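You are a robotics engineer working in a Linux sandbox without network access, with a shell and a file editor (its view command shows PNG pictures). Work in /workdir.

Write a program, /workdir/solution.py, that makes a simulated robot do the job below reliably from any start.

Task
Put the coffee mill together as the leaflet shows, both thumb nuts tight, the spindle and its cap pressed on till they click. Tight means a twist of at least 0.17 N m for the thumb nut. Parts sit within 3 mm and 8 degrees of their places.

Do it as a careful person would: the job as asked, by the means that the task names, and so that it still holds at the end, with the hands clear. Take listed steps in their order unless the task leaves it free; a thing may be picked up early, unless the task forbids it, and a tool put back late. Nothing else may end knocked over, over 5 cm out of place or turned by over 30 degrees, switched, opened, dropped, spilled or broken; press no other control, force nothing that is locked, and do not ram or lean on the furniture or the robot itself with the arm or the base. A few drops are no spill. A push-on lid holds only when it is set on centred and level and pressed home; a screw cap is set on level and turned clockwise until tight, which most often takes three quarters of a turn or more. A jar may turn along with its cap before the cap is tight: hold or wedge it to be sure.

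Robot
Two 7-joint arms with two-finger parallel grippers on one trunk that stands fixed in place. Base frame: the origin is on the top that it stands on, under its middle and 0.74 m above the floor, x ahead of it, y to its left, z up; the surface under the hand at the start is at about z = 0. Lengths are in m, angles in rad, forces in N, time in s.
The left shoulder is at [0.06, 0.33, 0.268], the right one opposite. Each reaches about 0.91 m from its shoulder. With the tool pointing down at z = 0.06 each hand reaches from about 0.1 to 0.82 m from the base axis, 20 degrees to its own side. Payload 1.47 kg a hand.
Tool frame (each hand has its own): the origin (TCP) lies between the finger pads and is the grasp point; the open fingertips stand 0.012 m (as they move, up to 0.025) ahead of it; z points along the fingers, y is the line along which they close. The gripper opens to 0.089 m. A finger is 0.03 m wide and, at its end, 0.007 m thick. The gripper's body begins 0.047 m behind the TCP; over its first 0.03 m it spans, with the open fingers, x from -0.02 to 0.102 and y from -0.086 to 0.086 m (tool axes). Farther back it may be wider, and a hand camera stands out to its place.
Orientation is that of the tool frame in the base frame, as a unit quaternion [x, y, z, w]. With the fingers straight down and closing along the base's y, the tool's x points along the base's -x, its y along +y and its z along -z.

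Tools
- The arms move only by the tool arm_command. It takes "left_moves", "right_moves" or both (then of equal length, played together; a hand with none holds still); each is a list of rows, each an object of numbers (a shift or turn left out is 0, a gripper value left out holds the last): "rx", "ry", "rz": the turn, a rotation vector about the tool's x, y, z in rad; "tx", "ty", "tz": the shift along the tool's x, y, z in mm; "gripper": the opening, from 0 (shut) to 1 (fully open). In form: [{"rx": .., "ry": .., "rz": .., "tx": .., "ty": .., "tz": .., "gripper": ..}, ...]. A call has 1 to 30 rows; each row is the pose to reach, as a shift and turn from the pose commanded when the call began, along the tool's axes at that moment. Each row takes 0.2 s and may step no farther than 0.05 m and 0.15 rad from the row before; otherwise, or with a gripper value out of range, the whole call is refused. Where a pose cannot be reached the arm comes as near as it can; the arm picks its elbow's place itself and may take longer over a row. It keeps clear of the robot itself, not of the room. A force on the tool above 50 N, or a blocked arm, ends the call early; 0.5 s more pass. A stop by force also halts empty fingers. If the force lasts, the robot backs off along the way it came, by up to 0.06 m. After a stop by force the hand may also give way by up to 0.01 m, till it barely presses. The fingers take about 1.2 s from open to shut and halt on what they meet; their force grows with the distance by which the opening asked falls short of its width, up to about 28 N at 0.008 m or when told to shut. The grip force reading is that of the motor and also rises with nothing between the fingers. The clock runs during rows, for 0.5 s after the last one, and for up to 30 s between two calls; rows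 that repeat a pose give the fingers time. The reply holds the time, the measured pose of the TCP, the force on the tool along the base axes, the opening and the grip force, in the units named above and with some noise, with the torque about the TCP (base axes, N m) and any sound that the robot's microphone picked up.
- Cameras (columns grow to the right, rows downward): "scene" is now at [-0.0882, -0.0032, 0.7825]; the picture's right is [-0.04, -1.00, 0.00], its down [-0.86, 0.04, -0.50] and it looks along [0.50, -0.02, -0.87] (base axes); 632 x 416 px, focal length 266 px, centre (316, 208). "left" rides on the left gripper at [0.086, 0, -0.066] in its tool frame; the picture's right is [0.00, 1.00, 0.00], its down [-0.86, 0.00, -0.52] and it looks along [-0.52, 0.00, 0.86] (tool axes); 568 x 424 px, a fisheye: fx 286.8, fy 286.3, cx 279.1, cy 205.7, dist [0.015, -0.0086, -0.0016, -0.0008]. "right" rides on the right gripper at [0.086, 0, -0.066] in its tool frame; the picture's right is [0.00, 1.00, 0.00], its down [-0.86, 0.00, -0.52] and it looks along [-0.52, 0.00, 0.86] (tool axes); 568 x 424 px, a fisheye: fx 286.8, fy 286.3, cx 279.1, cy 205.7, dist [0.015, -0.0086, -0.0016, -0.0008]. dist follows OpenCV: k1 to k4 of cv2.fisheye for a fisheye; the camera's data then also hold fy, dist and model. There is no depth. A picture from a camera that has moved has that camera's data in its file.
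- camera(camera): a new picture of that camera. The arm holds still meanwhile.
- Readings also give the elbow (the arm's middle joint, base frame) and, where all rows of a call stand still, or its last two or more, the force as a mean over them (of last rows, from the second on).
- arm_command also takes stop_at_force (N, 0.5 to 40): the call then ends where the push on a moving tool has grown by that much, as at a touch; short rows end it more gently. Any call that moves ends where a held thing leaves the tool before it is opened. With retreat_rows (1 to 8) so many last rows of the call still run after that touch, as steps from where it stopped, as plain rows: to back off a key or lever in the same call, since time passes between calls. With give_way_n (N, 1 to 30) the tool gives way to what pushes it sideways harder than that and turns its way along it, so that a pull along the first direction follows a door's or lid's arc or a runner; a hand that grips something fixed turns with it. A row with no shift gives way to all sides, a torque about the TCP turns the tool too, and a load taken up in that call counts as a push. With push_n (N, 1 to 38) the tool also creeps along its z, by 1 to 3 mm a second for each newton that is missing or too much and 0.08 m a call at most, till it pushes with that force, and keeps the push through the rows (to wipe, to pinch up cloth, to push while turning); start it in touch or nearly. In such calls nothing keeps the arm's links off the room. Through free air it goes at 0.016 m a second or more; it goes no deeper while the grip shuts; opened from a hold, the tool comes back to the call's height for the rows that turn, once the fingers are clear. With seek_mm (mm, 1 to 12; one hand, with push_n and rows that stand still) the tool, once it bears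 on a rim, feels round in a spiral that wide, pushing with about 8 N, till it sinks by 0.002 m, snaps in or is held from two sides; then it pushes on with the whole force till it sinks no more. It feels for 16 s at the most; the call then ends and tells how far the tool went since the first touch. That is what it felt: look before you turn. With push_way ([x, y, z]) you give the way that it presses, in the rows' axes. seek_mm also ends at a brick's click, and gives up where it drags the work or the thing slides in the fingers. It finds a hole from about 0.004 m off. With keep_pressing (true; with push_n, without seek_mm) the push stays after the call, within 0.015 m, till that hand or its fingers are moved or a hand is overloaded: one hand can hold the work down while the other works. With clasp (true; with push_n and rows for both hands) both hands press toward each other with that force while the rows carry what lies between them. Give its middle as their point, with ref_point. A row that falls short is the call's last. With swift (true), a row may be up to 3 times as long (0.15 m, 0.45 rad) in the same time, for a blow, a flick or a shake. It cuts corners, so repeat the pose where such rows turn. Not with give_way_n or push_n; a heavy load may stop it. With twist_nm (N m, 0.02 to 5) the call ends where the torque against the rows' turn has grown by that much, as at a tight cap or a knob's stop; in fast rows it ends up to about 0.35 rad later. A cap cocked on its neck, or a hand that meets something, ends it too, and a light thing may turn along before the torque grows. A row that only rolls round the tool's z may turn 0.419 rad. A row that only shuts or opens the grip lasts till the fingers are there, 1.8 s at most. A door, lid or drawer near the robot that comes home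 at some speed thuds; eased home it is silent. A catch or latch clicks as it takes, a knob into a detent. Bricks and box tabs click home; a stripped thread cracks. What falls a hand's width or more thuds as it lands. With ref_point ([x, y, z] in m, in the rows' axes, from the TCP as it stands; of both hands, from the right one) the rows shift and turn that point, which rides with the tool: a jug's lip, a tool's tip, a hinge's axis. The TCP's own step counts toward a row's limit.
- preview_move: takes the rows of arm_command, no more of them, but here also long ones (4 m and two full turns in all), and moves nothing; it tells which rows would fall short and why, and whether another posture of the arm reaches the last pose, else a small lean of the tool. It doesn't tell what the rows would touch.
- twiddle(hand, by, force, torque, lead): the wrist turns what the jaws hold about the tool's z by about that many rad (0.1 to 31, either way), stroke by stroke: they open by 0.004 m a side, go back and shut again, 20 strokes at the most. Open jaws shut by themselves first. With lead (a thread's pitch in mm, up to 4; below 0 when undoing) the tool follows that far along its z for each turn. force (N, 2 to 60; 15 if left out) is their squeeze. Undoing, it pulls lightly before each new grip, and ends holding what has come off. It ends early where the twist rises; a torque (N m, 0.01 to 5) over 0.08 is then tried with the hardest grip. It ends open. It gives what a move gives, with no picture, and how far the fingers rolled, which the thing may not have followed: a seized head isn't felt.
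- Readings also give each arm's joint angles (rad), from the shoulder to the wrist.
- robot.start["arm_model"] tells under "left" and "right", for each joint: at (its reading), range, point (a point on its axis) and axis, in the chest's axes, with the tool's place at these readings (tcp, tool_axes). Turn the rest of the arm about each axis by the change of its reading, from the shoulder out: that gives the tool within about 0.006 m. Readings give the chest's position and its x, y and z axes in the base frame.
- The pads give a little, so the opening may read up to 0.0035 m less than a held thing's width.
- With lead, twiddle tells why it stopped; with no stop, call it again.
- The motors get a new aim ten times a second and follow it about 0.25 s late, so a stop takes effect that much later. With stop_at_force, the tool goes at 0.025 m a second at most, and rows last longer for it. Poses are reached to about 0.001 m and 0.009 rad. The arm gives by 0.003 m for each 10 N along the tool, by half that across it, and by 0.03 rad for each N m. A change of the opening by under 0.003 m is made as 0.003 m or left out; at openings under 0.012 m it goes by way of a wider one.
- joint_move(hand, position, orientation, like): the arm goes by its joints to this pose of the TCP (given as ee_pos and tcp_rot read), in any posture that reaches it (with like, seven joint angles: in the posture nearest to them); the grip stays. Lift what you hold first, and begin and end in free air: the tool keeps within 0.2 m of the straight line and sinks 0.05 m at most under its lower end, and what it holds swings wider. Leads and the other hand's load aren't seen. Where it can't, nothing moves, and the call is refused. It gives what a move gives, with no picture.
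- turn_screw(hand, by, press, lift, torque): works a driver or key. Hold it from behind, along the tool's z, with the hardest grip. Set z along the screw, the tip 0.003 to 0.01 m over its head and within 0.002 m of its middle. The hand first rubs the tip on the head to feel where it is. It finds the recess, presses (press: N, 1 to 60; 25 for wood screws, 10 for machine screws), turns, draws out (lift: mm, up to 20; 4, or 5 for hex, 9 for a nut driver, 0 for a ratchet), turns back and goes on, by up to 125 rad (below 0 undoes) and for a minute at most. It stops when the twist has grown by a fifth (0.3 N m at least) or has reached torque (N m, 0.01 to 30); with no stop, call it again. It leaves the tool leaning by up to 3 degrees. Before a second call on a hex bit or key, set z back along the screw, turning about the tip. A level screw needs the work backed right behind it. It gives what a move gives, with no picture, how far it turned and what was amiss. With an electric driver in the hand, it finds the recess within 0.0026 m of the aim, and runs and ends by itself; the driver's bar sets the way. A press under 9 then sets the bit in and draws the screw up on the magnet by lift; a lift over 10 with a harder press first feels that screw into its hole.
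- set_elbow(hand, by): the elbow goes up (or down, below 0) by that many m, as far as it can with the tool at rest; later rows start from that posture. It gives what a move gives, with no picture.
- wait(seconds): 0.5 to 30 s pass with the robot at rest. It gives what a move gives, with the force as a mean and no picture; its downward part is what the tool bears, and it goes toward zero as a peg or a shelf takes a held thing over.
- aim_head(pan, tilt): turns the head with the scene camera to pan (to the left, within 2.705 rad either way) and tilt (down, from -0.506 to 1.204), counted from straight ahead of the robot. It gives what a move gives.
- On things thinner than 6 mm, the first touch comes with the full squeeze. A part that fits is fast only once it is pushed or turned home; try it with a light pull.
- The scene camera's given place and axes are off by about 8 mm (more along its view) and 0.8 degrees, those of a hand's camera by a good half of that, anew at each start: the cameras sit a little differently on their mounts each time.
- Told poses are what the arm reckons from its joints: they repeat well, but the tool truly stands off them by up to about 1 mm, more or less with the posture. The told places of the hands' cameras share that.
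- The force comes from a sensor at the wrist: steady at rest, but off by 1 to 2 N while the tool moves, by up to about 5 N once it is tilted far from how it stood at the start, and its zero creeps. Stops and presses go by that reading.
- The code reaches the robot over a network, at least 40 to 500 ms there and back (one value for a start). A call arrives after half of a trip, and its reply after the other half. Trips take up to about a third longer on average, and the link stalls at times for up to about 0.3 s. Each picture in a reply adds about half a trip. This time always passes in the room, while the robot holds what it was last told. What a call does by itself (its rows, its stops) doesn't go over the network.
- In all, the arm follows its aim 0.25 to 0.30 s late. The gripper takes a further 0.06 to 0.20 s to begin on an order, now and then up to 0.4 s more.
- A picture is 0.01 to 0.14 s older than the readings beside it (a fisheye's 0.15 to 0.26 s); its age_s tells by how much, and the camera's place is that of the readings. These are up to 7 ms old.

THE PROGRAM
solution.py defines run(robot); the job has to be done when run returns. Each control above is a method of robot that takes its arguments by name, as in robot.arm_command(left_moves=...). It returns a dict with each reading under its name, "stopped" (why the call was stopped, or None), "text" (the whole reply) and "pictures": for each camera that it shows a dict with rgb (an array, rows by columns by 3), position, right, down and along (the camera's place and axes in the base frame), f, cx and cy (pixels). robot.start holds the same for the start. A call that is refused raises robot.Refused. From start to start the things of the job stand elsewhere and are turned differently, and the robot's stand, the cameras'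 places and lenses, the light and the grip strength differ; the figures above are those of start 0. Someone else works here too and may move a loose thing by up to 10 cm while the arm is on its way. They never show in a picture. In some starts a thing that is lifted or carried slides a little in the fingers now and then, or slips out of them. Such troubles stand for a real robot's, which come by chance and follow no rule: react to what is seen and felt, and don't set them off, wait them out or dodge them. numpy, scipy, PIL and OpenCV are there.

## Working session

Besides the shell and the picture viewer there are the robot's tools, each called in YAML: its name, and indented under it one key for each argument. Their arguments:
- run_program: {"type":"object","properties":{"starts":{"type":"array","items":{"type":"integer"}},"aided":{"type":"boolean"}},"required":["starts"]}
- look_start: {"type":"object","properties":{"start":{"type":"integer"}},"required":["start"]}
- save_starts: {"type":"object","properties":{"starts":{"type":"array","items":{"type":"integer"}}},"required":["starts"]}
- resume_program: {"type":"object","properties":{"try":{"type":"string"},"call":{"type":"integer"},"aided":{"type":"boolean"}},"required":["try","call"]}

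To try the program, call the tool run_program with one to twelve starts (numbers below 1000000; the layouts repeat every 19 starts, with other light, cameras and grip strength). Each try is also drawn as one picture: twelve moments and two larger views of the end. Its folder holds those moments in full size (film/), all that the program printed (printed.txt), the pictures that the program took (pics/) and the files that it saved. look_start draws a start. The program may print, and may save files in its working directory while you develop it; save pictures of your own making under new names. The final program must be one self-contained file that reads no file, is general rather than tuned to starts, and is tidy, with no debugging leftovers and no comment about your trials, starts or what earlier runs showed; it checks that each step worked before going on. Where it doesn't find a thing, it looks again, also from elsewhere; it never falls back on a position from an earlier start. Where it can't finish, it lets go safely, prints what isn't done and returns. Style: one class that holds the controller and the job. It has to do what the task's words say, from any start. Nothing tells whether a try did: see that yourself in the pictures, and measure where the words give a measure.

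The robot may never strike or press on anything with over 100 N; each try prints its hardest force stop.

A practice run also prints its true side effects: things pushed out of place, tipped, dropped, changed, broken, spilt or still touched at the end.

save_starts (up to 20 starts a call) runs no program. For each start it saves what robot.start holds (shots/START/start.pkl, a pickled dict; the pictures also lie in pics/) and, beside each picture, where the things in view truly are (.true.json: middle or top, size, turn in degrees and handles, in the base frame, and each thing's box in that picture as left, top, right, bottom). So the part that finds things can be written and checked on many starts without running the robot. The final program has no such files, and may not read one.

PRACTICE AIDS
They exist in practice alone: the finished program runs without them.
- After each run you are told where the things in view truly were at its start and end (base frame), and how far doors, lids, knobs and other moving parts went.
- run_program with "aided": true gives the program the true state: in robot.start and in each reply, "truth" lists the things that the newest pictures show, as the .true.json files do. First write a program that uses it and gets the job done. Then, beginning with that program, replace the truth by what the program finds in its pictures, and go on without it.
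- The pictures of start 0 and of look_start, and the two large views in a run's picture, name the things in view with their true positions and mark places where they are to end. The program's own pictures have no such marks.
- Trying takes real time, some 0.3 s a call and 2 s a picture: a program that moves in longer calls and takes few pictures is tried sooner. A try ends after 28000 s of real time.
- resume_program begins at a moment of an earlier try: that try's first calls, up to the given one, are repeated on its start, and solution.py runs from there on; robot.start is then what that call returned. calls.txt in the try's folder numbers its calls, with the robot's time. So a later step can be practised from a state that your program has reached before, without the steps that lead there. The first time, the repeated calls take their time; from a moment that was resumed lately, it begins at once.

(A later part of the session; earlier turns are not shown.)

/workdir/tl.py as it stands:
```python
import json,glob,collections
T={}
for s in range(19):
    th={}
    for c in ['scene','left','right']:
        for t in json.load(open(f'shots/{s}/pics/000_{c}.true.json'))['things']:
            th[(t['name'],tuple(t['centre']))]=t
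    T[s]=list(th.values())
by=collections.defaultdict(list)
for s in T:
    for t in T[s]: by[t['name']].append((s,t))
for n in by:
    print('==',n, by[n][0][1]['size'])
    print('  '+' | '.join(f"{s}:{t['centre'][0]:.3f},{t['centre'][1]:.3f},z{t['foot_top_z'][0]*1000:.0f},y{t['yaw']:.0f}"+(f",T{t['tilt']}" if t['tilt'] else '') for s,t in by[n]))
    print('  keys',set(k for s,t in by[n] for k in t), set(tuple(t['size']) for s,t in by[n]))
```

View /workdir/v/m0.png

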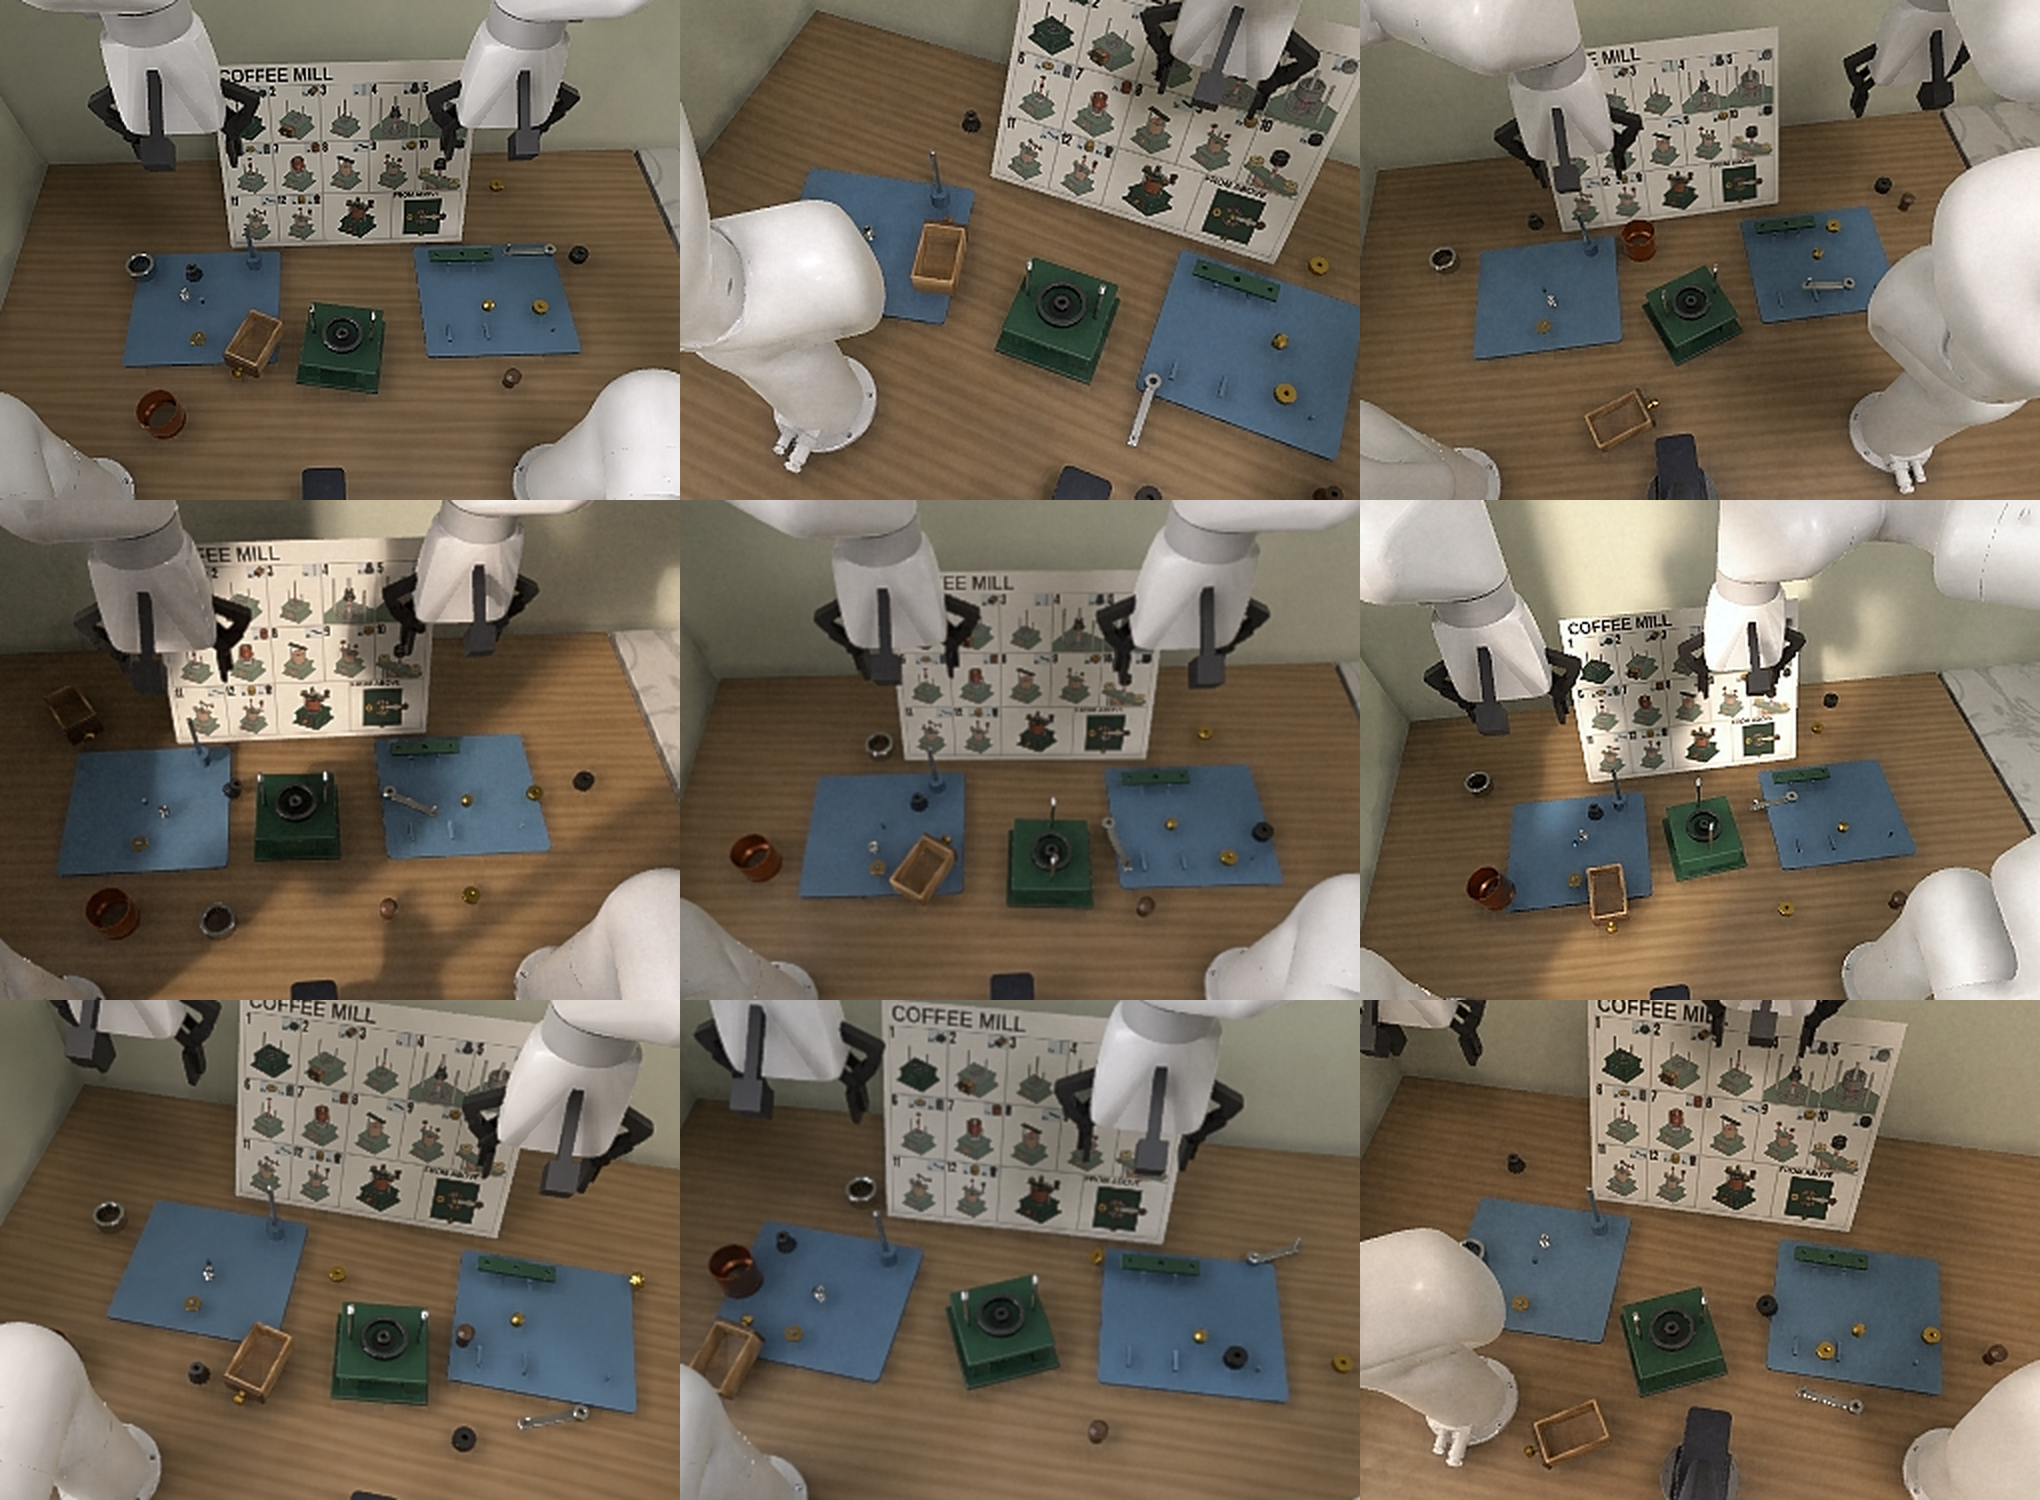

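View /workdir/v/m9.png

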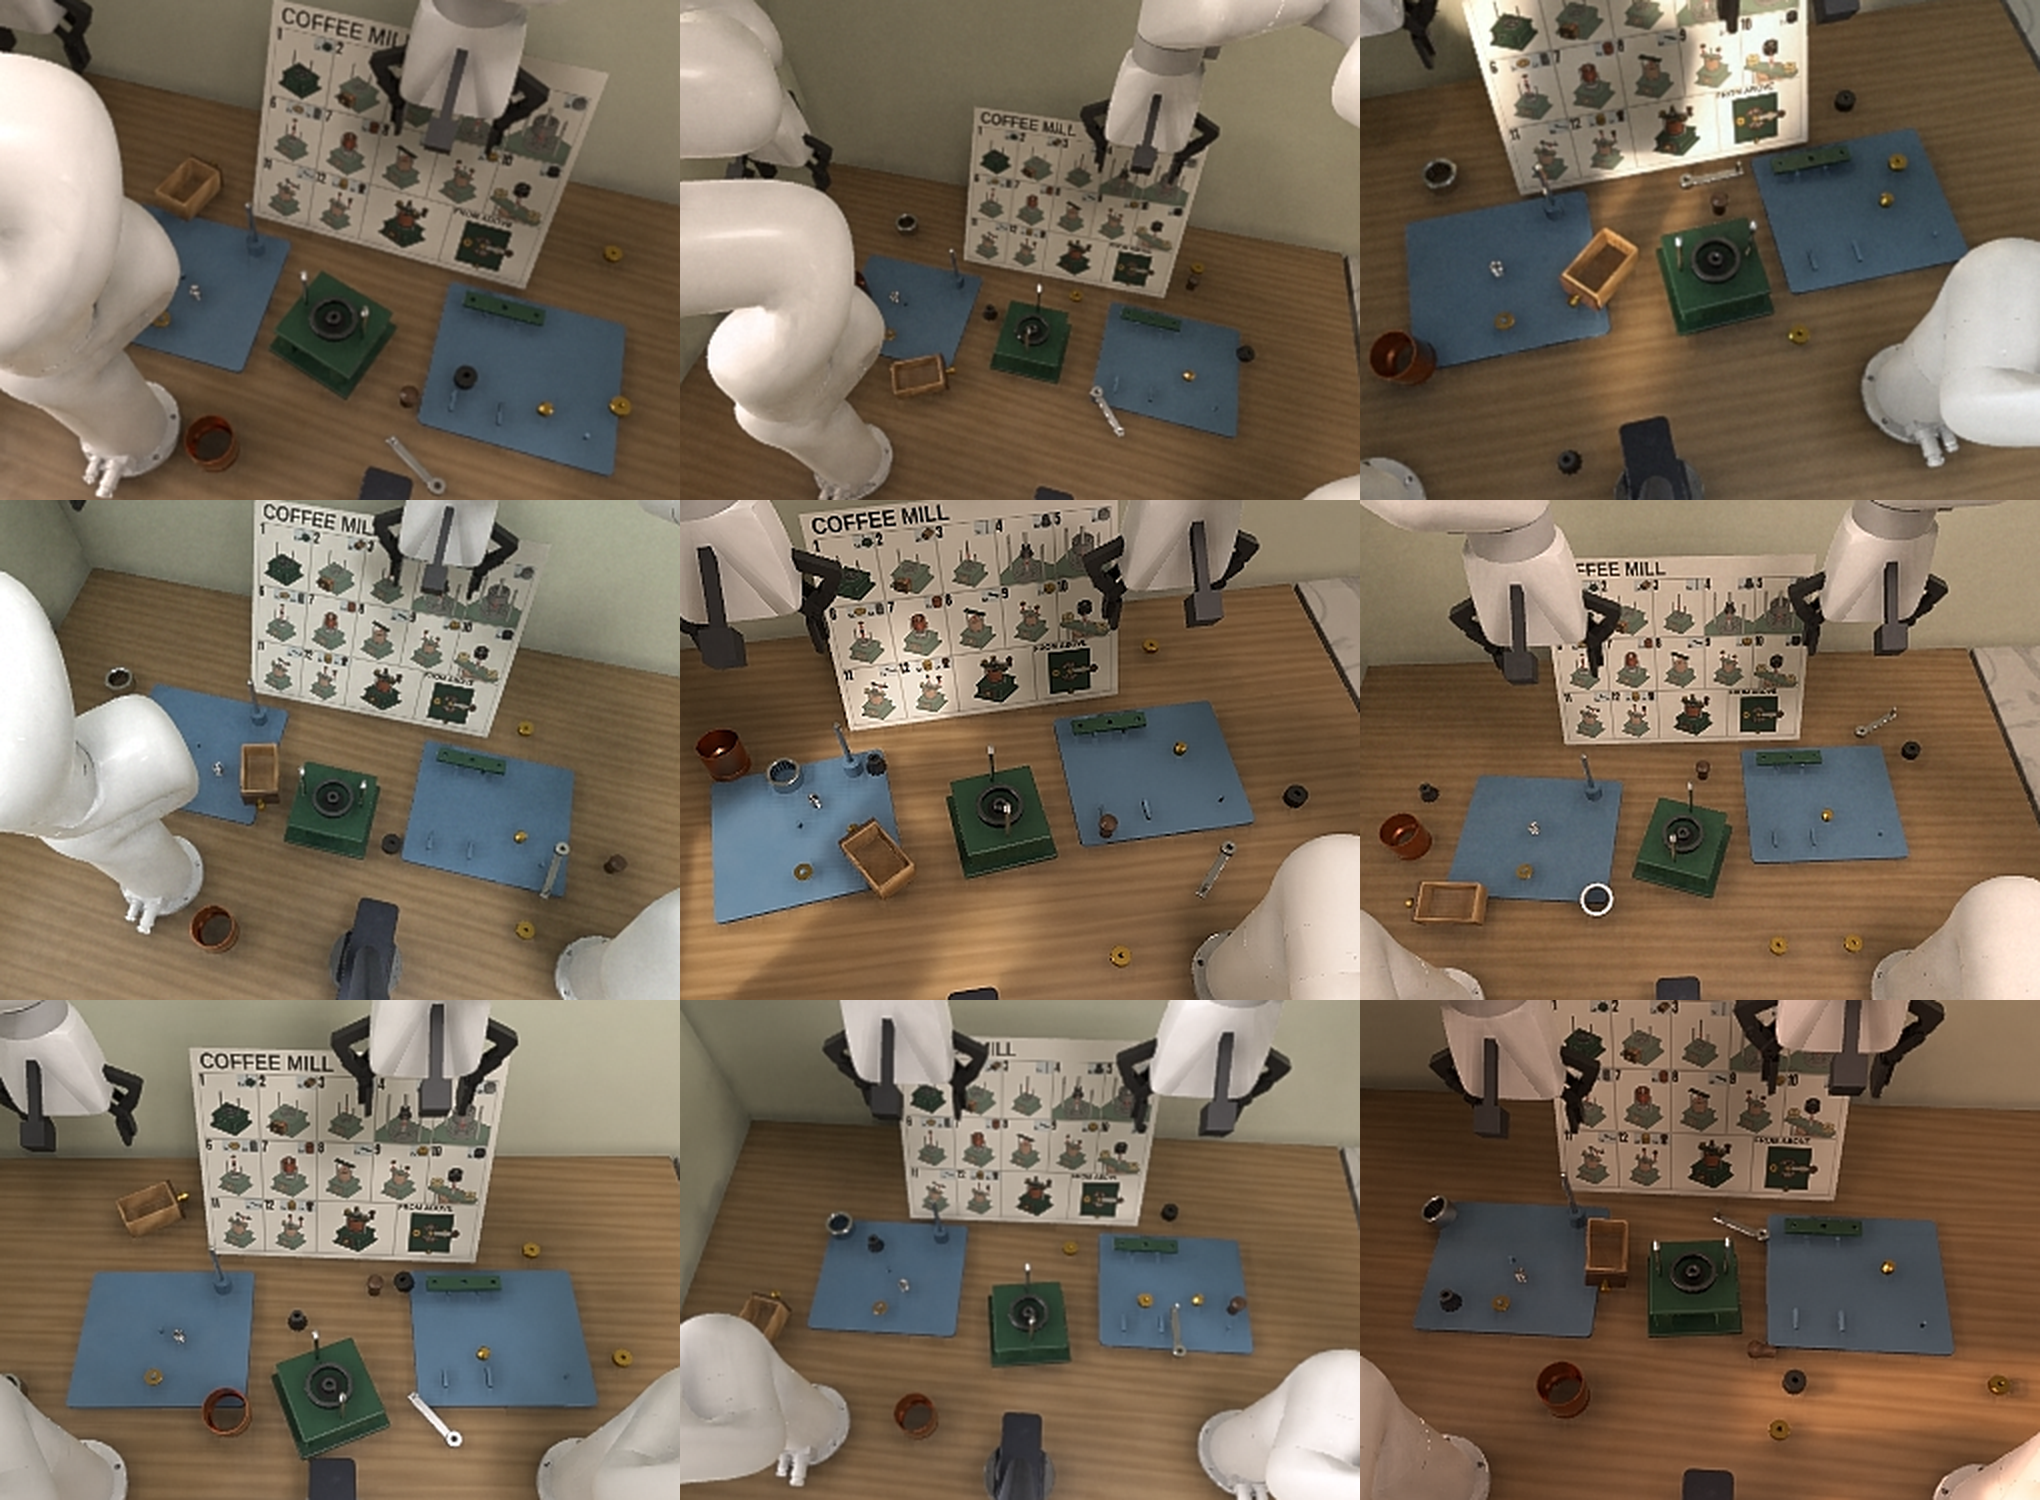

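```bash
cd /workdir; cat > solution.py <<'E'
import numpy as np, os, sys, time
from scipy.spatial.transform import Rotation as Rot
def look(pos_cam, target, yaw_up):
    pass
CAM=np.array([0.086,0,-0.066])
def Rdown(yaw, pitch=0):
    # tool x at heading yaw, z down; pitch about the tool y
    x=np.array([np.cos(yaw),np.sin(yaw),0]); z=np.array([0,0,-1.]); y=np.cross(z,x)
    return np.c_[x,y,z]@Rot.from_rotvec([0,pitch,0]).as_matrix()
def run(robot):
    print(os.getcwd(), sys.version, [m for m in dir(robot) if not m.startswith('_')])
    print(robot.start.get('truth'))
    def jm(h,p,R):
        try:
            r=robot.joint_move(hand=h,position=list(map(float,p)),orientation=list(map(float,Rot.from_matrix(R).as_quat())))
            print(r['text']); return r
        except robot.Refused as e:
            print('refused',e)
    def cam(h):
        r=robot.camera(camera=h); print(r['text'], r.keys()); return r
    jm('left',[0.33,0.3,0.3],Rdown(np.pi))
    # leaflet: centre about (0.6,-0.03,0.13)
    for y in (0.10,-0.03,-0.16):
        for (x,z) in ((0.55,0.25),(0.50,0.17)):
            jm('right',[x,y,z],Rdown(np.pi,-0.35))
            cam('right')
    r=robot.arm_command(right_moves=[{'tz':-20},{'tz':-40}])
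    print(r['text'], r.keys())
    r=robot.preview_move(right_moves=[{'tz':-20},{'tx':-900}])
    print(r)
E
```

```text
(no output)
```

look_start:
  start: 1

```text
time_s: 0.0
left_ee_pos: [0.3621, 0.529, 0.345]
left_tcp_rot: [0.0, 1.0, 0.0, 0.0]
left_ft_force: [0.0, 0.0, 0.0]
left_moment: [0.0, 0.0, 0.0]
left_opening: 0.0888
left_gripper_force: 0.1
left_joint angles: [-0.646, -0.394, 0.051, 2.093, 0.019, 1.443, 2.539]
left_elbow: [0.01, 0.2888, 0.5588]
right_ee_pos: [0.4627, 0.0163, 0.2652]
right_tcp_rot: [0.0, 1.0, 0.0, 0.0]
right_ft_force: [0.0, 0.0, 0.0]
right_moment: [0.0, 0.0, 0.0]
right_opening: 0.0888
right_gripper_force: 0.0
right_joint angles: [0.548, 0.188, 0.178, 1.705, -0.035, 1.251, -2.407]
right_elbow: [0.145, -0.2668, 0.546]
chest position: [0.0001, -0.0001, 0.268]
chest axes: [[1.0, 0.0, 0.0], [0.0, 1.0, 0.0], [0.0, 0.0, 1.0]]
head pan, tilt: [0.393, 1.114]
pictures: runs/002_start1/pics/000_scene.png, runs/002_start1/pics/000_right.png, runs/002_start1/pics/000_left.png
```

```bash
cd /workdir; python3 - <<'E'
s=open('solution.py').read()
a=s.index("    for y in (0.10"); b=s.index("    r=robot.arm_command(right_moves=[{'tz':-20}")
s=s[:a]+"""    jm('right',[0.5,-0.1,0.3],Rdown(np.pi,-0.35))
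    for sv,ys in ((0.24,(-0.16,-0.03,0.10)),(0.15,(0.10,-0.03,-0.16)),(0.08,(-0.16,-0.05,0.04))):
        for y in ys:
            P=np.array([0.513+0.59*sv,0.81*sv]); c=P+0.16*np.array([-0.81,0.59]); t=c+[0.103,-0.033]
            jm('right',[t[0],y,t[1]],Rdown(np.pi,-0.35))
            cam('right')
"""+s[b:]
open('solution.py','w').write(s)
E
```

```text
(no output)
```

run_program:
  starts: [0]
  aided: true

```text
start 0: the program ran to its end; ended at 23 s after 22 calls; force stops 0; side effects: none; picture: runs/003_start0/film.png
truly, at the start (base frame, m): coffee mill case middle [0.284, -0.033, 0.072], turned -100.0 degrees; grounds box middle [0.286, 0.11, 0.027], turned -116.0 degrees; cone burr middle [0.441, 0.22, 0.02], turned 150.0 degrees; ring burr middle [0.452, 0.311, 0.02], turned 108.0 degrees; burr spring middle [0.394, 0.229, 0.019], turned -29.0 degrees; thrust washer middle [0.31, 0.2, 0.018], turned -90.0 degrees; copper hopper middle [0.18, 0.239, 0.025], turned -135.0 degrees; bridge bar middle [0.46, -0.25, 0.02], turned -90.0 degrees; grind collar middle [0.461, -0.463, 0.009], turned 127.0 degrees; crank arm middle [0.47, -0.373, 0.021], turned 89.0 degrees; crank grip middle [0.224, -0.293, 0.018], turned 90.0 degrees; mill spindle middle [0.46, 0.115, 0.063], turned -90.0 degrees; thumb nut middle [0.632, -0.347, 0.007], turned 39.0 degrees; thumb nut middle [0.35, -0.366, 0.015], turned 177.0 degrees; spindle cap middle [0.358, -0.281, 0.016], turned -89.0 degrees; blue crank board middle [0.38, -0.295, 0.01], turned -90.0 degrees
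truly, at the end (base frame, m): coffee mill case middle [0.284, -0.033, 0.072], turned -100.0 degrees; grounds box middle [0.286, 0.11, 0.027], turned -116.0 degrees; cone burr middle [0.441, 0.22, 0.02], turned 150.0 degrees; ring burr middle [0.452, 0.311, 0.02], turned 108.0 degrees; burr spring middle [0.394, 0.229, 0.019], turned -29.0 degrees; thrust washer middle [0.31, 0.2, 0.018], turned -90.0 degrees; copper hopper middle [0.18, 0.239, 0.025], turned -135.0 degrees; bridge bar middle [0.46, -0.25, 0.02], turned -90.0 degrees; grind collar middle [0.461, -0.463, 0.009], turned 127.0 degrees; crank arm middle [0.47, -0.373, 0.021], turned 89.0 degrees; crank grip middle [0.224, -0.293, 0.018], turned 90.0 degrees; mill spindle middle [0.46, 0.115, 0.063], turned -90.0 degrees; thumb nut middle [0.632, -0.347, 0.007], turned 39.0 degrees; thumb nut middle [0.35, -0.366, 0.015], turned 177.0 degrees; spindle cap middle [0.358, -0.281, 0.016], turned -89.0 degrees; coffee mill leaflet middle [0.613, -0.042, 0.133], turned -90.0 degrees
sture reaches the last pose from here)', 'right hand would fall short': 'row 2 (row 2: the arm is stretched; short by 0.674 m and 0.0 rad; no clear posture reaches the last pose from here)', 'truth': [{'name': 'coffee mill case', 'centre': [0.284, -0.033, 0.072], 'size': [0.13, 0.13, 0.143], 'yaw': -100.0, 'tilt': 0, 'foot_top_z': [0.0, 0.143]}, {'name': 'grounds box', 'centre': [0.286, 0.11, 0.027], 'size': [0.058, 0.109, 0.038], 'yaw': -116.0, 'tilt': 0, 'foot_top_z': [0.008, 0.046]}, {'name': 'cone burr', 'centre': [0.441, 0.22, 0.02], 'size': [0.03, 0.029, 0.024], 'yaw': 150.0, 'tilt': 0, 'foot_top_z': [0.008, 0.032]}, {'name': 'ring burr', 'centre': [0.452, 0.311, 0.02], 'size': [0.048, 0.048, 0.024], 'yaw': 108.0, 'tilt': 0,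 'foot_top_z': [0.008, 0.032]}, {'name': 'burr spring', 'centre': [0.394, 0.229, 0.019], 'size': [0.015, 0.014, 0.022], 'yaw': -29.0, 'tilt': 0, 'foot_top_z': [0.008, 0.03]}, {'name': 'thrust washer', 'centre': [0.31, 0.2, 0.018], 'size': [0.024, 0.023, 0.004], 'yaw': -90.0, 'tilt': 0, 'foot_top_z': [0.016, 0.02]}, {'name': 'copper hopper', 'centre': [0.18, 0.239, 0.025], 'size': [0.06, 0.06, 0.05], 'yaw': -135.0, 'tilt': 0, 'foot_top_z': [0.0, 0.05]}, {'name': 'bridge bar', 'centre': [0.46, -0.25, 0.02], 'size': [0.112, 0.024, 0.007], 'yaw': -90.0, 'tilt': 0, 'foot_top_z': [0.016, 0.023]}, {'name': 'grind collar', 'centre': [0.461, -0.463, 0.009], 'size': [0.03, 0.029, 0.018], 'yaw': 127.0, 'tilt': 0, 'foot_top_z': [0.0, 0.018]}, {'name': 'crank arm', 'centre': [0.47, -0.373, 0.021], 'size': [0.093, 0.019, 0.025], 'yaw': 89.0, 'tilt': 0, 'foot_top_z': [0.008, 0.033]}, {'name': 'crank grip', 'centre': [0.224, -0.293, 0.018], 'size': [0.025, 0.025, 0.035], 'yaw': 90.0, 'tilt': 0, 'foot_top_z': [0.0, 0.035]}, {'name': 'mill spindle', 'centre': [0.46, 0.115, 0.063], 'size': [0.008, 0.008, 0.11], 'yaw': -90.0, 'tilt': 0, 'foot_top_z': [0.008, 0.118]}, {'name': 'thumb nut', 'centre': [0.632, -0.347, 0.007], 'size': [0.025, 0.024, 0.014], 'yaw': 39.0, 'tilt': 0, 'foot_top_z': [0.0, 0.014]}, {'name': 'thumb nut', 'centre': [0.35, -0.366, 0.015], 'size': [0.025, 0.024, 0.014], 'yaw': 177.0, 'tilt': 0, 'foot_top_z': [0.008, 0.022]}, {'name': 'spindle cap', 'centre': [0.358, -0.281, 0.016], 'size': [0.017, 0.017, 0.017], 'yaw': -89.0, 'tilt': 0, 'foot_top_z': [0.008, 0.025]}, {'name': 'coffee mill leaflet', 'centre': [0.613, -0.042, 0.133], 'size': [0.42, 0.193, 0.265], 'yaw': -90.0, 'tilt': 0, 'foot_top_z': [0.0, 0.265]}], 'pictures': {}}
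```

```bash
cd /workdir; ls runs/003_start0 runs/003_start0/pics; cat runs/003_start0/calls.txt | cut -c1-200; grep -v "^\[{" runs/003_start0/printed.txt | cut -c1-300 | sed -n '1,75p'; tail -22 runs/003_start0/printed.txt | cut -c1-500
```

```text
runs/003_start0:
calls.txt
film
film.png
pics
printed.txt
solution.py

runs/003_start0/pics:
000_left.json
000_left.png
000_right.json
000_right.png
000_scene.json
000_scene.png
005_right.json
005_right.png
007_right.json
007_right.png
009_right.json
009_right.png
012_right.json
012_right.png
014_right.json
014_right.png
016_right.json
016_right.png
019_right.json
019_right.png
021_right.json
021_right.png
023_right.json
023_right.png
1 2.2 s joint_move
2 3.7 s joint_move
3 5.7 s joint_move
4 5.9 s camera
5 7.3 s joint_move
6 7.5 s camera
7 9.1 s joint_move
8 9.4 s camera
9 10.9 s joint_move
10 11.1 s camera
11 12.8 s joint_move
12 13.0 s camera
13 15.3 s joint_move
14 15.5 s camera
15 17.5 s joint_move
16 17.8 s camera
17 19.3 s joint_move
18 19.5 s camera
19 21.0 s joint_move
20 21.2 s camera
21 22.5 s arm_command
22 22.8 s preview_move
/workdir/runs/003_start0 3.13.15 (main, Aug  5 2026, 12:25:43) [GCC 15.3.0] ['Refused', 'start']
time_s: 2.2
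left_ee_pos: [0.3302, 0.2989, 0.3]
left_tcp_rot: [0.0, 1.0, -0.001, 0.0]
left_ft_force: [0.0, -0.1, -0.1]
left_moment: [0.01, 0.0, 0.0]
left_opening: 0.0887
left_gripper_force: 0.0
left_joint angles: [0.86, -0.86, -0.499, 2.428, -0.372, 1.513, -2.602]
left_elbow: [-0.0461, 0.4919, 0.494]
right_ee_pos: [0.41, -0.2146, 0.3164]
right_tcp_rot: [0.0, 1.0, 0.0, 0.001]
right_ft_force: [-0.1, -0.2, 0.1]
right_moment: [0.02, -0.02, 0.0]
right_opening: 0.0887
right_gripper_force: 0.1
right_joint angles: [1.374, -0.604, -0.799, 2.14, -0.422, 1.461, -2.421]
right_elbow: [0.0698, -0.471, 0.53]
chest position: [0.0, -0.0, 0.2682]
chest axes: [[1.0, 0.0, 0.0], [0.0, 1.0, 0.0], [0.0, 0.0, 1.0]]
head pan, tilt: [-0.044, 1.047]
time_s: 3.7
left_ee_pos: [0.3301, 0.2992, 0.3]
left_tcp_rot: [0.0, 1.0, 0.0, 0.0]
left_ft_force: [0.0, 0.0, 0.0]
left_moment: [0.0, 0.0, -0.01]
left_opening: 0.0887
left_gripper_force: 0.1
left_joint angles: [0.859, -0.86, -0.499, 2.428, -0.372, 1.513, -2.602]
left_elbow: [-0.0461, 0.4919, 0.494]
right_ee_pos: [0.5004, -0.0997, 0.2999]
right_tcp_rot: [0.0, 0.985, 0.001, 0.173]
right_ft_force: [0.0, -0.1, 0.3]
right_moment: [0.03, 0.0, 0.01]
right_opening: 0.0887
right_gripper_force: 0.1
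right_joint angles: [0.901, -0.171, -0.33, 2.107, -0.3, 0.922, -2.424]
right_elbow: [0.073, -0.3411, 0.5648]
chest position: [0.0, -0.0, 0.2682]
chest axes: [[1.0, 0.0001, 0.0], [-0.0001, 1.0, 0.0], [0.0, 0.0, 1.0]]
head pan, tilt: [-0.044, 1.047]
time_s: 5.7
left_ee_pos: [0.3303, 0.2989, 0.2999]
left_tcp_rot: [0.001, 1.0, -0.001, 0.0]
left_ft_force: [-0.1, 0.1, -0.1]
left_moment: [-0.01, 0.0, 0.0]
left_opening: 0.0887
left_gripper_force: 0.0
left_joint angles: [0.86, -0.86, -0.499, 2.428, -0.372, 1.513, -2.602]
left_elbow: [-0.0461, 0.4919, 0.494]
right_ee_pos: [0.6282, -0.1589, 0.2571]
right_tcp_rot: [-0.003, 0.985, 0.0, 0.175]
right_ft_force: [-1.5, 0.7, 1.3]
right_moment: [0.03, -0.09, 0.05]
right_opening: 0.0887
right_gripper_force: 0.2
right_joint angles: [0.059, 0.171, 0.281, 1.866, -0.223, 0.787, -2.686]
right_elbow: [0.1592, -0.31, 0.5479]
chest position: [0.0, -0.0, 0.2682]
chest axes: [[1.0, 0.0, 0.0], [0.0, 1.0, 0.0], [0.0, 0.0, 1.0]]
head pan, tilt: [-0.044, 1.047]
taken dict_keys(['stopped', 'text', 'taken', 'truth', 'pictures'])
time_s: 7.3
left_ee_pos: [0.3301, 0.2992, 0.3]
left_tcp_rot: [0.0, 1.0, 0.0, 0.0]
left_ft_force: [0.0, 0.0, -0.1]
left_moment: [-0.01, 0.0, 0.0]
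left_opening: 0.0887
left_gripper_force: 0.0
left_joint angles: [0.859, -0.86, -0.499, 2.428, -0.372, 1.513, -2.602]
left_elbow: [-0.047, 0.4919, 0.4939]
right_ee_pos: [0.6284, -0.03, 0.2552]
right_tcp_rot: [-0.001, 0.985, -0.002, 0.174]
right_ft_force: [0.0, -0.2, 0.2]
right_moment: [0.04, -0.02, 0.01]
time_s: 22.5
left_ee_pos: [0.3302, 0.2989, 0.2999]
left_tcp_rot: [0.0, 1.0, -0.001, 0.0]
left_ft_force: [0.0, -0.2, -0.1]
left_moment: [0.02, 0.01, 0.0]
left_opening: 0.0887
left_gripper_force: 0.1
left_joint angles: [0.874, -0.867, -0.508, 2.426, -0.38, 1.518, -2.594]
left_elbow: [-0.0441, 0.4952, 0.4931]
right_ee_pos: [0.5199, 0.0399, 0.1638]
right_tcp_rot: [-0.002, 0.985, -0.001, 0.174]
right_ft_force: [0.2, -0.3, -0.5]
right_moment: [0.05, 0.0, 0.03]
right_opening: 0.0887
right_gripper_force: 0.0
right_joint angles: [0.4, 0.326, 0.368, 1.918, -0.539, 0.723, -2.035]
right_elbow: [0.1821, -0.258, 0.5302]
right joints allow a turn about the tool's z of: [6.109, -1.047]
chest position: [0.0, -0.0, 0.2682]
chest axes: [[1.0, 0.0, 0.0], [0.0, 1.0, 0.0], [0.0, 0.0, 1.0]]
head pan, tilt: [-0.044, 1.047] dict_keys(['stopped', 'text', 'time_s', 'left_ee_pos', 'left_tcp_rot', 'left_ft_force', 'left_moment', 'left_opening', 'left_gripper_force', 'left_joint angles', 'left_elbow', 'right_ee_pos', 'right_tcp_rot', 'right_ft_force', 'right_moment', 'right_opening', 'right_gripper_force', 'right_joint angles', 'right_elbow', "right joints allow a turn about the tool's z of", 'chest position', 'chest axes', 'head pan, tilt', 'truth', 'pictures'])
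{'stopped': None, 'text': 'right hand would fall short: row 2 (row 2: the arm is stretched; short by 0.674 m and 0.0 rad; no clear posture reaches the last pose from here)', 'right hand would fall short': 'row 2 (row 2: the arm is stretched; short by 0.674 m and 0.0 rad; no clear posture reaches the last pose from here)', 'truth': [{'name': 'coffee mill case', 'centre': [0.284, -0.033, 0.072], 'size': [0.13, 0.13, 0.143], 'yaw': -100.0, 'tilt': 0, 'foot_top_z': [0.0, 0.143]}, {'name': 'grounds b
```

```bash
cd /workdir; python3 -c "
from PIL import Image
import glob
f=sorted(glob.glob('runs/003_start0/pics/0[012]?_right.png'))[1:]
ims=[Image.open(x).rotate(180).crop((60,130,508,424)).resize((896,588),Image.LANCZOS) for x in f]
for name,idx in (('a',[2,1,0,3]),('b',[4,5,8,6])):
    M=Image.new('RGB',(896*2,588*2))
    for i,k in enumerate(idx): M.paste(ims[k],(i%2*896,i//2*588))
    M.save(f'v/leaf_{name}.png')
"
```

```text
(no output)
```

View /workdir/v/leaf_a.png

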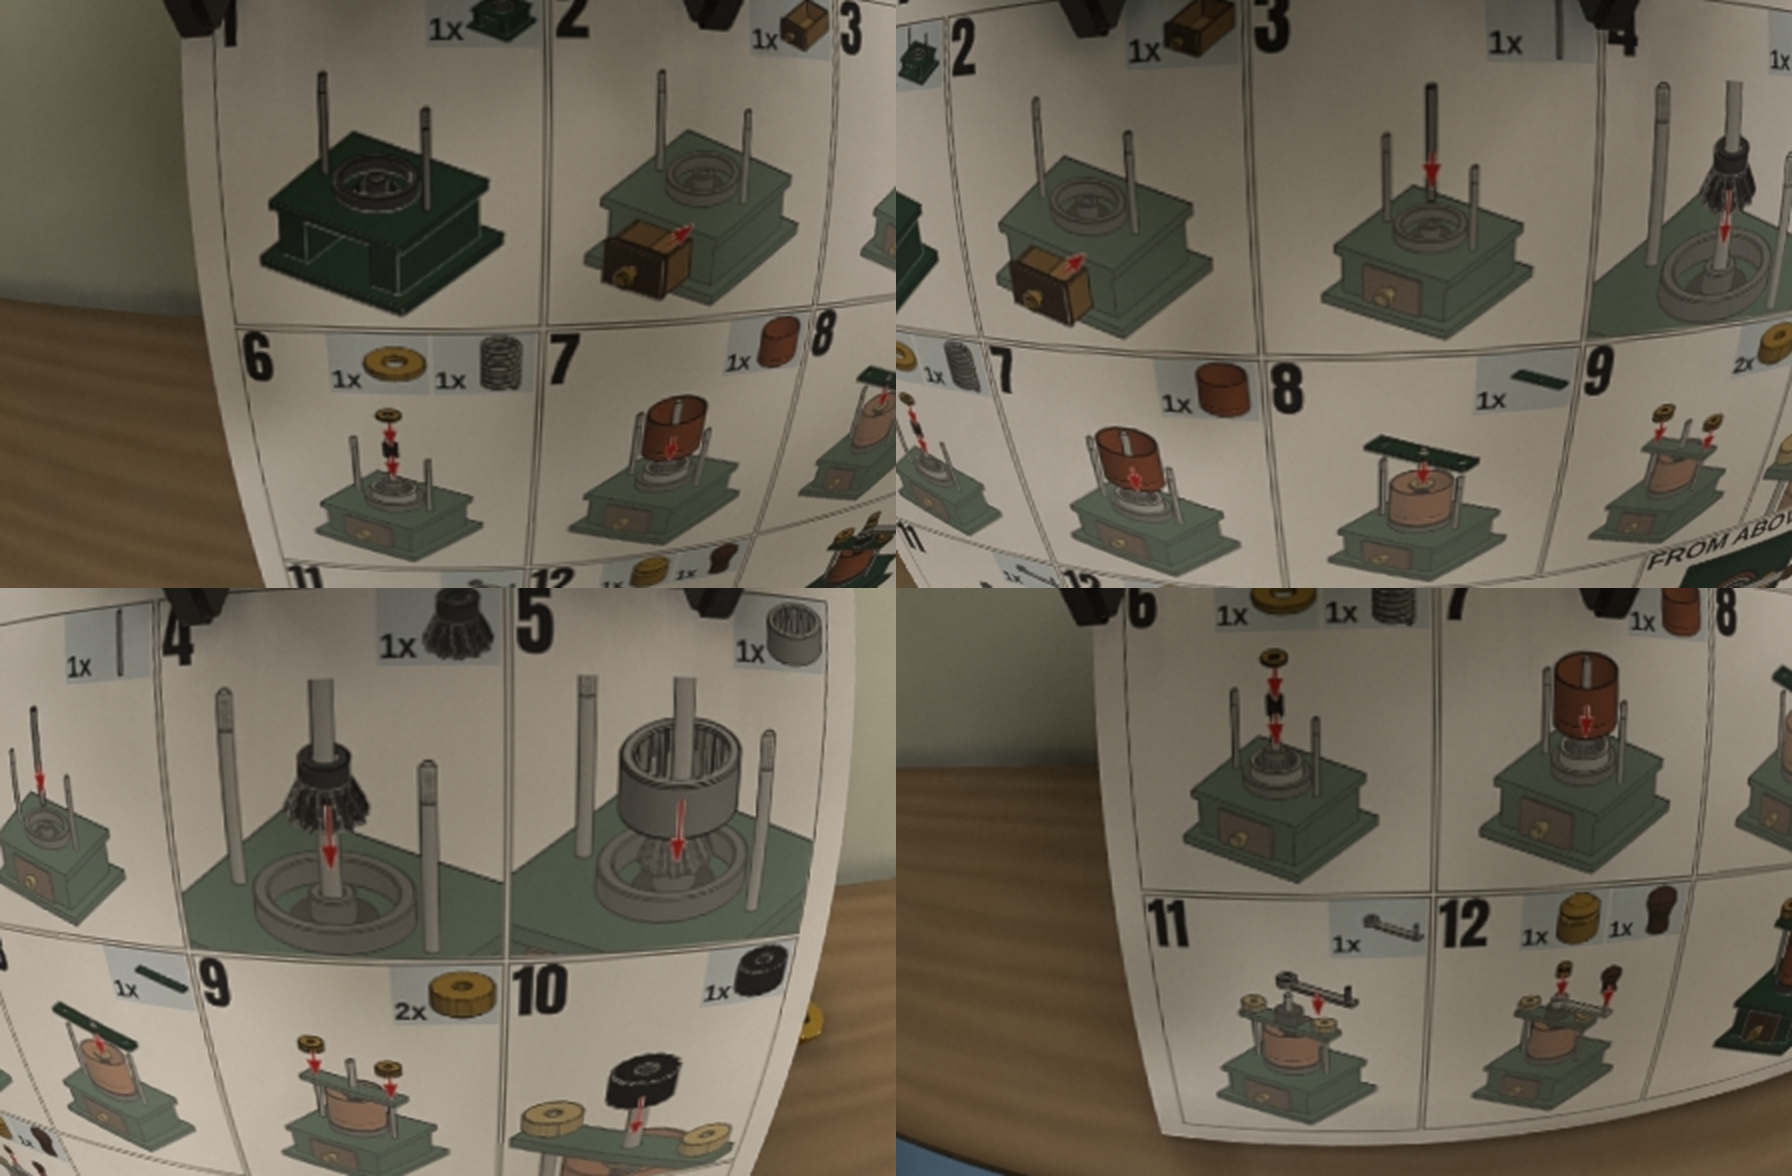

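View /workdir/v/leaf_b.png

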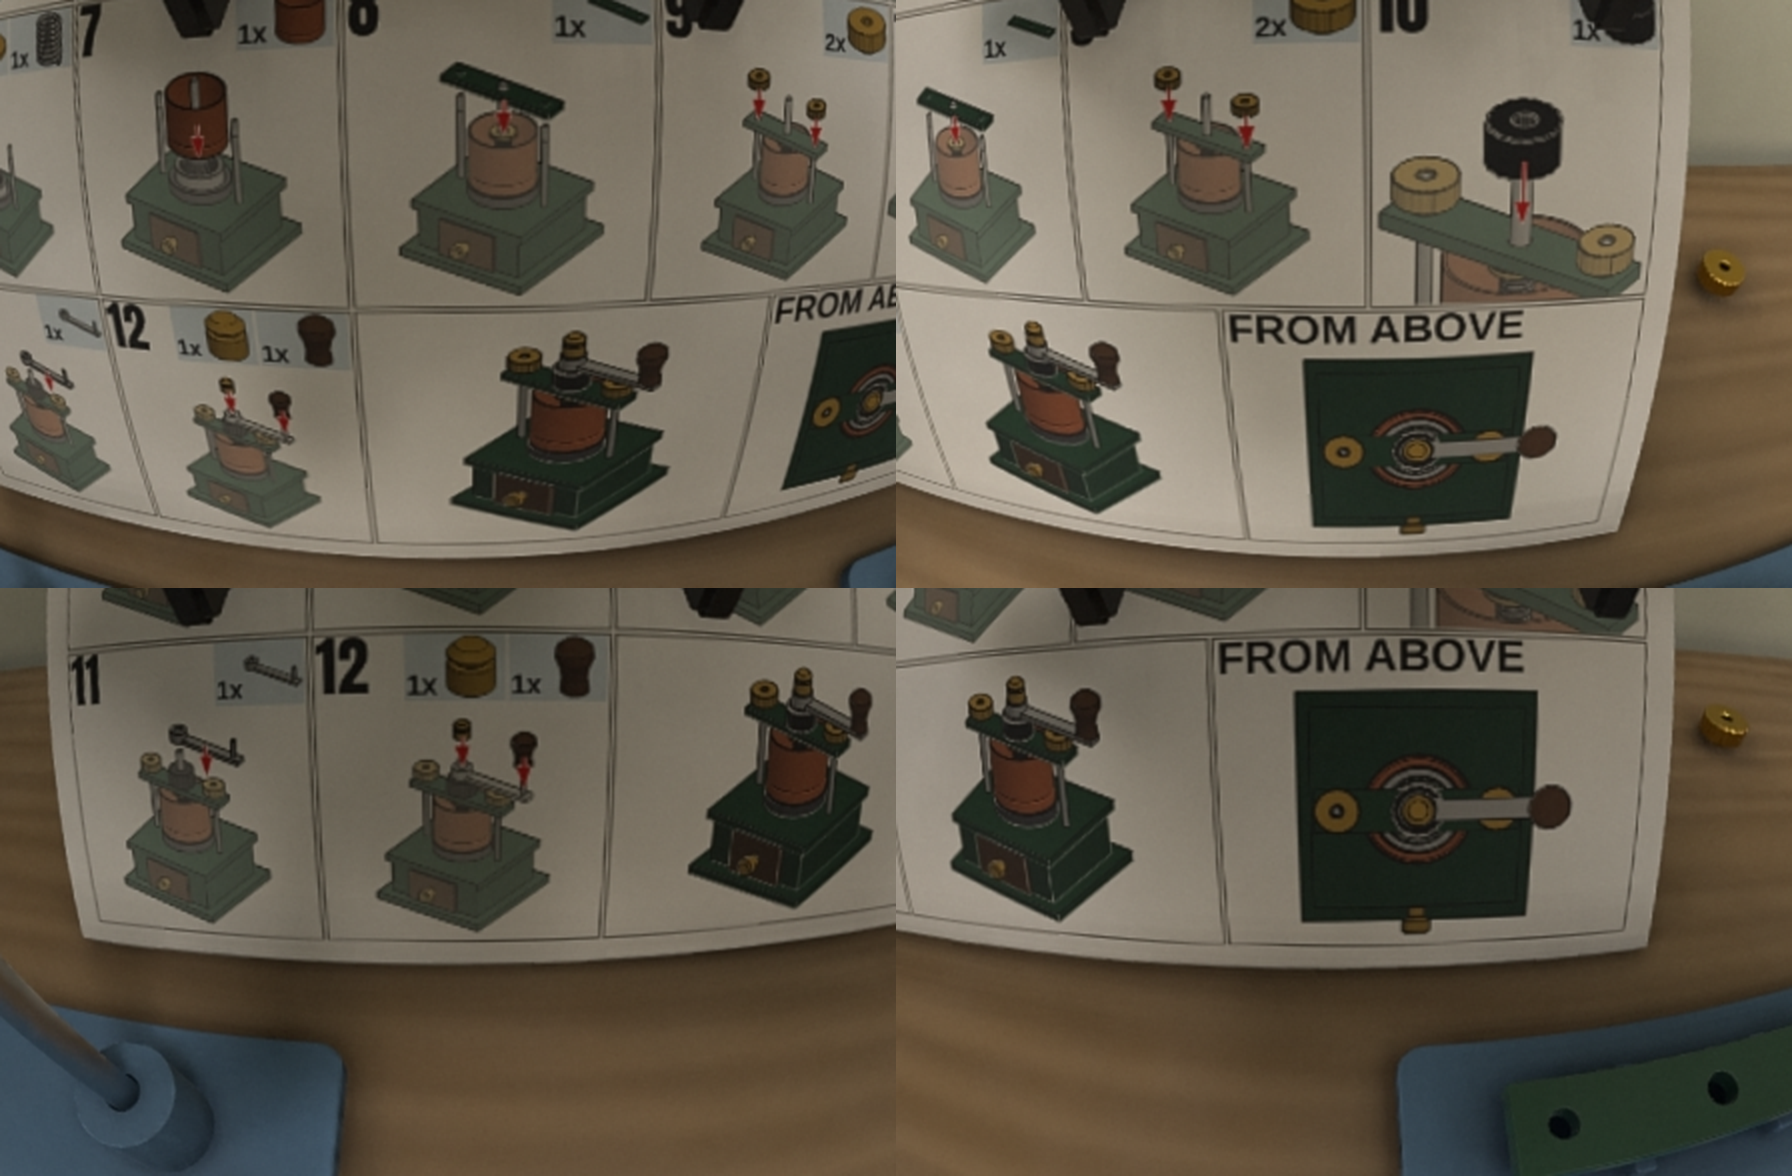

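```bash
cd /workdir; pip list 2>/dev/null | head -40; which gcc cc clang
cat > dev.py <<'E'
import numpy as np, pickle, os
from scipy.spatial.transform import Rotation as Rot
CAM=np.array([0.086,0,-0.066]); CAMPITCH=np.arctan2(0.5165,0.8563)
def Rdown(yaw, pitch=0):
    x=np.array([np.cos(yaw),np.sin(yaw),0]); z=np.array([0,0,-1.]); y=np.cross(z,x)
    return np.c_[x,y,z]@Rot.from_rotvec([0,pitch,0]).as_matrix()
class D:
    def __init__(s,robot):
        s.robot=robot; s.r=robot.start; s.shots=[]
    def pose(s,h): return np.array(s.r[h+'_ee_pos']), Rot.from_quat(s.r[h+'_tcp_rot']).as_matrix()
    def jm(s,h,p,R,**k):
        try:
            s.r=s.robot.joint_move(hand=h,position=list(map(float,p)),orientation=list(map(float,Rot.from_matrix(R).as_quat())),**k)
            if s.r['stopped']: print('jm stopped',s.r['stopped'])
            return True
        except s.robot.Refused as e:
            print('refused',np.round(p,3),str(e)[:200]); return False
    def rows(s,h,p,R=None,step=0.04,grip=None):
        p0,R0=s.pose(h); R=R0 if R is None else R
        d=R0.T@(np.array(p)-p0); w=Rot.from_matrix(R0.T@R).as_rotvec()
        n=int(max(1,np.ceil(np.linalg.norm(d)/step),np.ceil(np.linalg.norm(w)/0.14)))
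        rows=[dict(zip(('tx','ty','tz','rx','ry','rz'),map(float,np.r_[d*1000,w]*k/n))) for k in range(1,n+1)]
        if grip is not None:
            for r in rows: r['gripper']=grip
        return rows
    def lin(s,h,p,R=None,step=0.04,grip=None,**k):
        s.r=s.robot.arm_command(**{h+'_moves':s.rows(h,p,R,step,grip)},**k)
        if s.r['stopped']: print('stopped',s.r['stopped'])
        return s.r
    def grip(s,h,g):
        s.r=s.robot.arm_command(**{h+'_moves':[{'gripper':g}]}); return s.r
    def shot(s,h,tag=''):
        s.r=s.robot.wait(seconds=0.5)
        r=s.robot.camera(camera=h); p=dict(r['pictures'][h]); p.update(hand=h,tag=tag,tool=s.pose(h),opening=s.r[h+'_opening'],q=s.r[h+'_joint angles'],truth=r.get('truth'))
        s.shots.append(p); return p
    def view(s,h,t,heading,off,dist,tag=''):
        """camera on side `heading` of t, `off` rad from the vertical"""
        R=Rdown(heading,CAMPITCH-off)
        c=np.array(t)+dist*np.array([np.sin(off)*np.cos(heading),np.sin(off)*np.sin(heading),np.cos(off)])
        p=c-R@CAM
        p0,R0=s.pose(h)
        if p0[2]<0.2: s.lin(h,[p0[0],p0[1],0.23])
        if s.jm(h,[p[0],p[1],max(p[2],0.23)],R):
            s.lin(h,p,R); return s.shot(h,tag)
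    def save(s): pickle.dump(s.shots,open('shots.pkl','wb'))
E
cat > solution.py <<'E'
import sys; sys.path.insert(0,'/workdir')
from dev import *
def run(robot):
    d=D(robot); T={t['name']:t for t in robot.start['truth']}
    D2=np.radians
    d.jm('left',[0.3,0.4,0.3],Rdown(np.pi))
    c=np.array(T['coffee mill case']['centre'])
    for hd in (-10,80,170,-100): d.view('right',[c[0],c[1],0.07],D2(hd),D2(31),0.22,'case')
    d.view('right',[c[0],c[1],0.07],D2(-100),0,0.22,'case')
    d.view('right',[c[0],c[1],0.05],D2(170),D2(65),0.25,'case')
    d.view('right',[c[0],c[1],0.09],D2(170),D2(80),0.22,'case')
    for n in ('bridge bar','grind collar','crank arm','crank grip','thumb nut','spindle cap'):
        t=T[n]['centre']
        d.view('right',t,D2(180),D2(0),0.14,n)
        d.view('right',t,D2(180),D2(35),0.135,n)
        d.view('right',t,D2(180 if t[0]>0.4 else -60),D2(62),0.15,n)
    p,R=d.pose('right'); d.lin('right',[p[0],p[1],0.25]); d.jm('right',[0.3,-0.4,0.3],Rdown(np.pi))
    for n in ('grounds box','cone burr','ring burr','burr spring','thrust washer','copper hopper','mill spindle'):
        t=np.array(T[n]['centre']); k=0.03 if n in('grounds box','copper hopper','mill spindle') else 0
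        if n=='mill spindle': t[2]=0.09
        d.view('left',t,D2(90),D2(0),0.14+k,n)
        d.view('left',t,D2(90),D2(35),0.135+k,n)
        d.view('left',t,D2(90 if n!='copper hopper' else 10),D2(62),0.15+k,n)
    d.save()
E
```

```text
which: no gcc in (/usr/local/sbin:/usr/local/bin:/usr/sbin:/usr/bin:/sbin:/bin)
which: no cc in (/usr/local/sbin:/usr/local/bin:/usr/sbin:/usr/bin:/sbin:/bin)
which: no clang in (/usr/local/sbin:/usr/local/bin:/usr/sbin:/usr/bin:/sbin:/bin)
```

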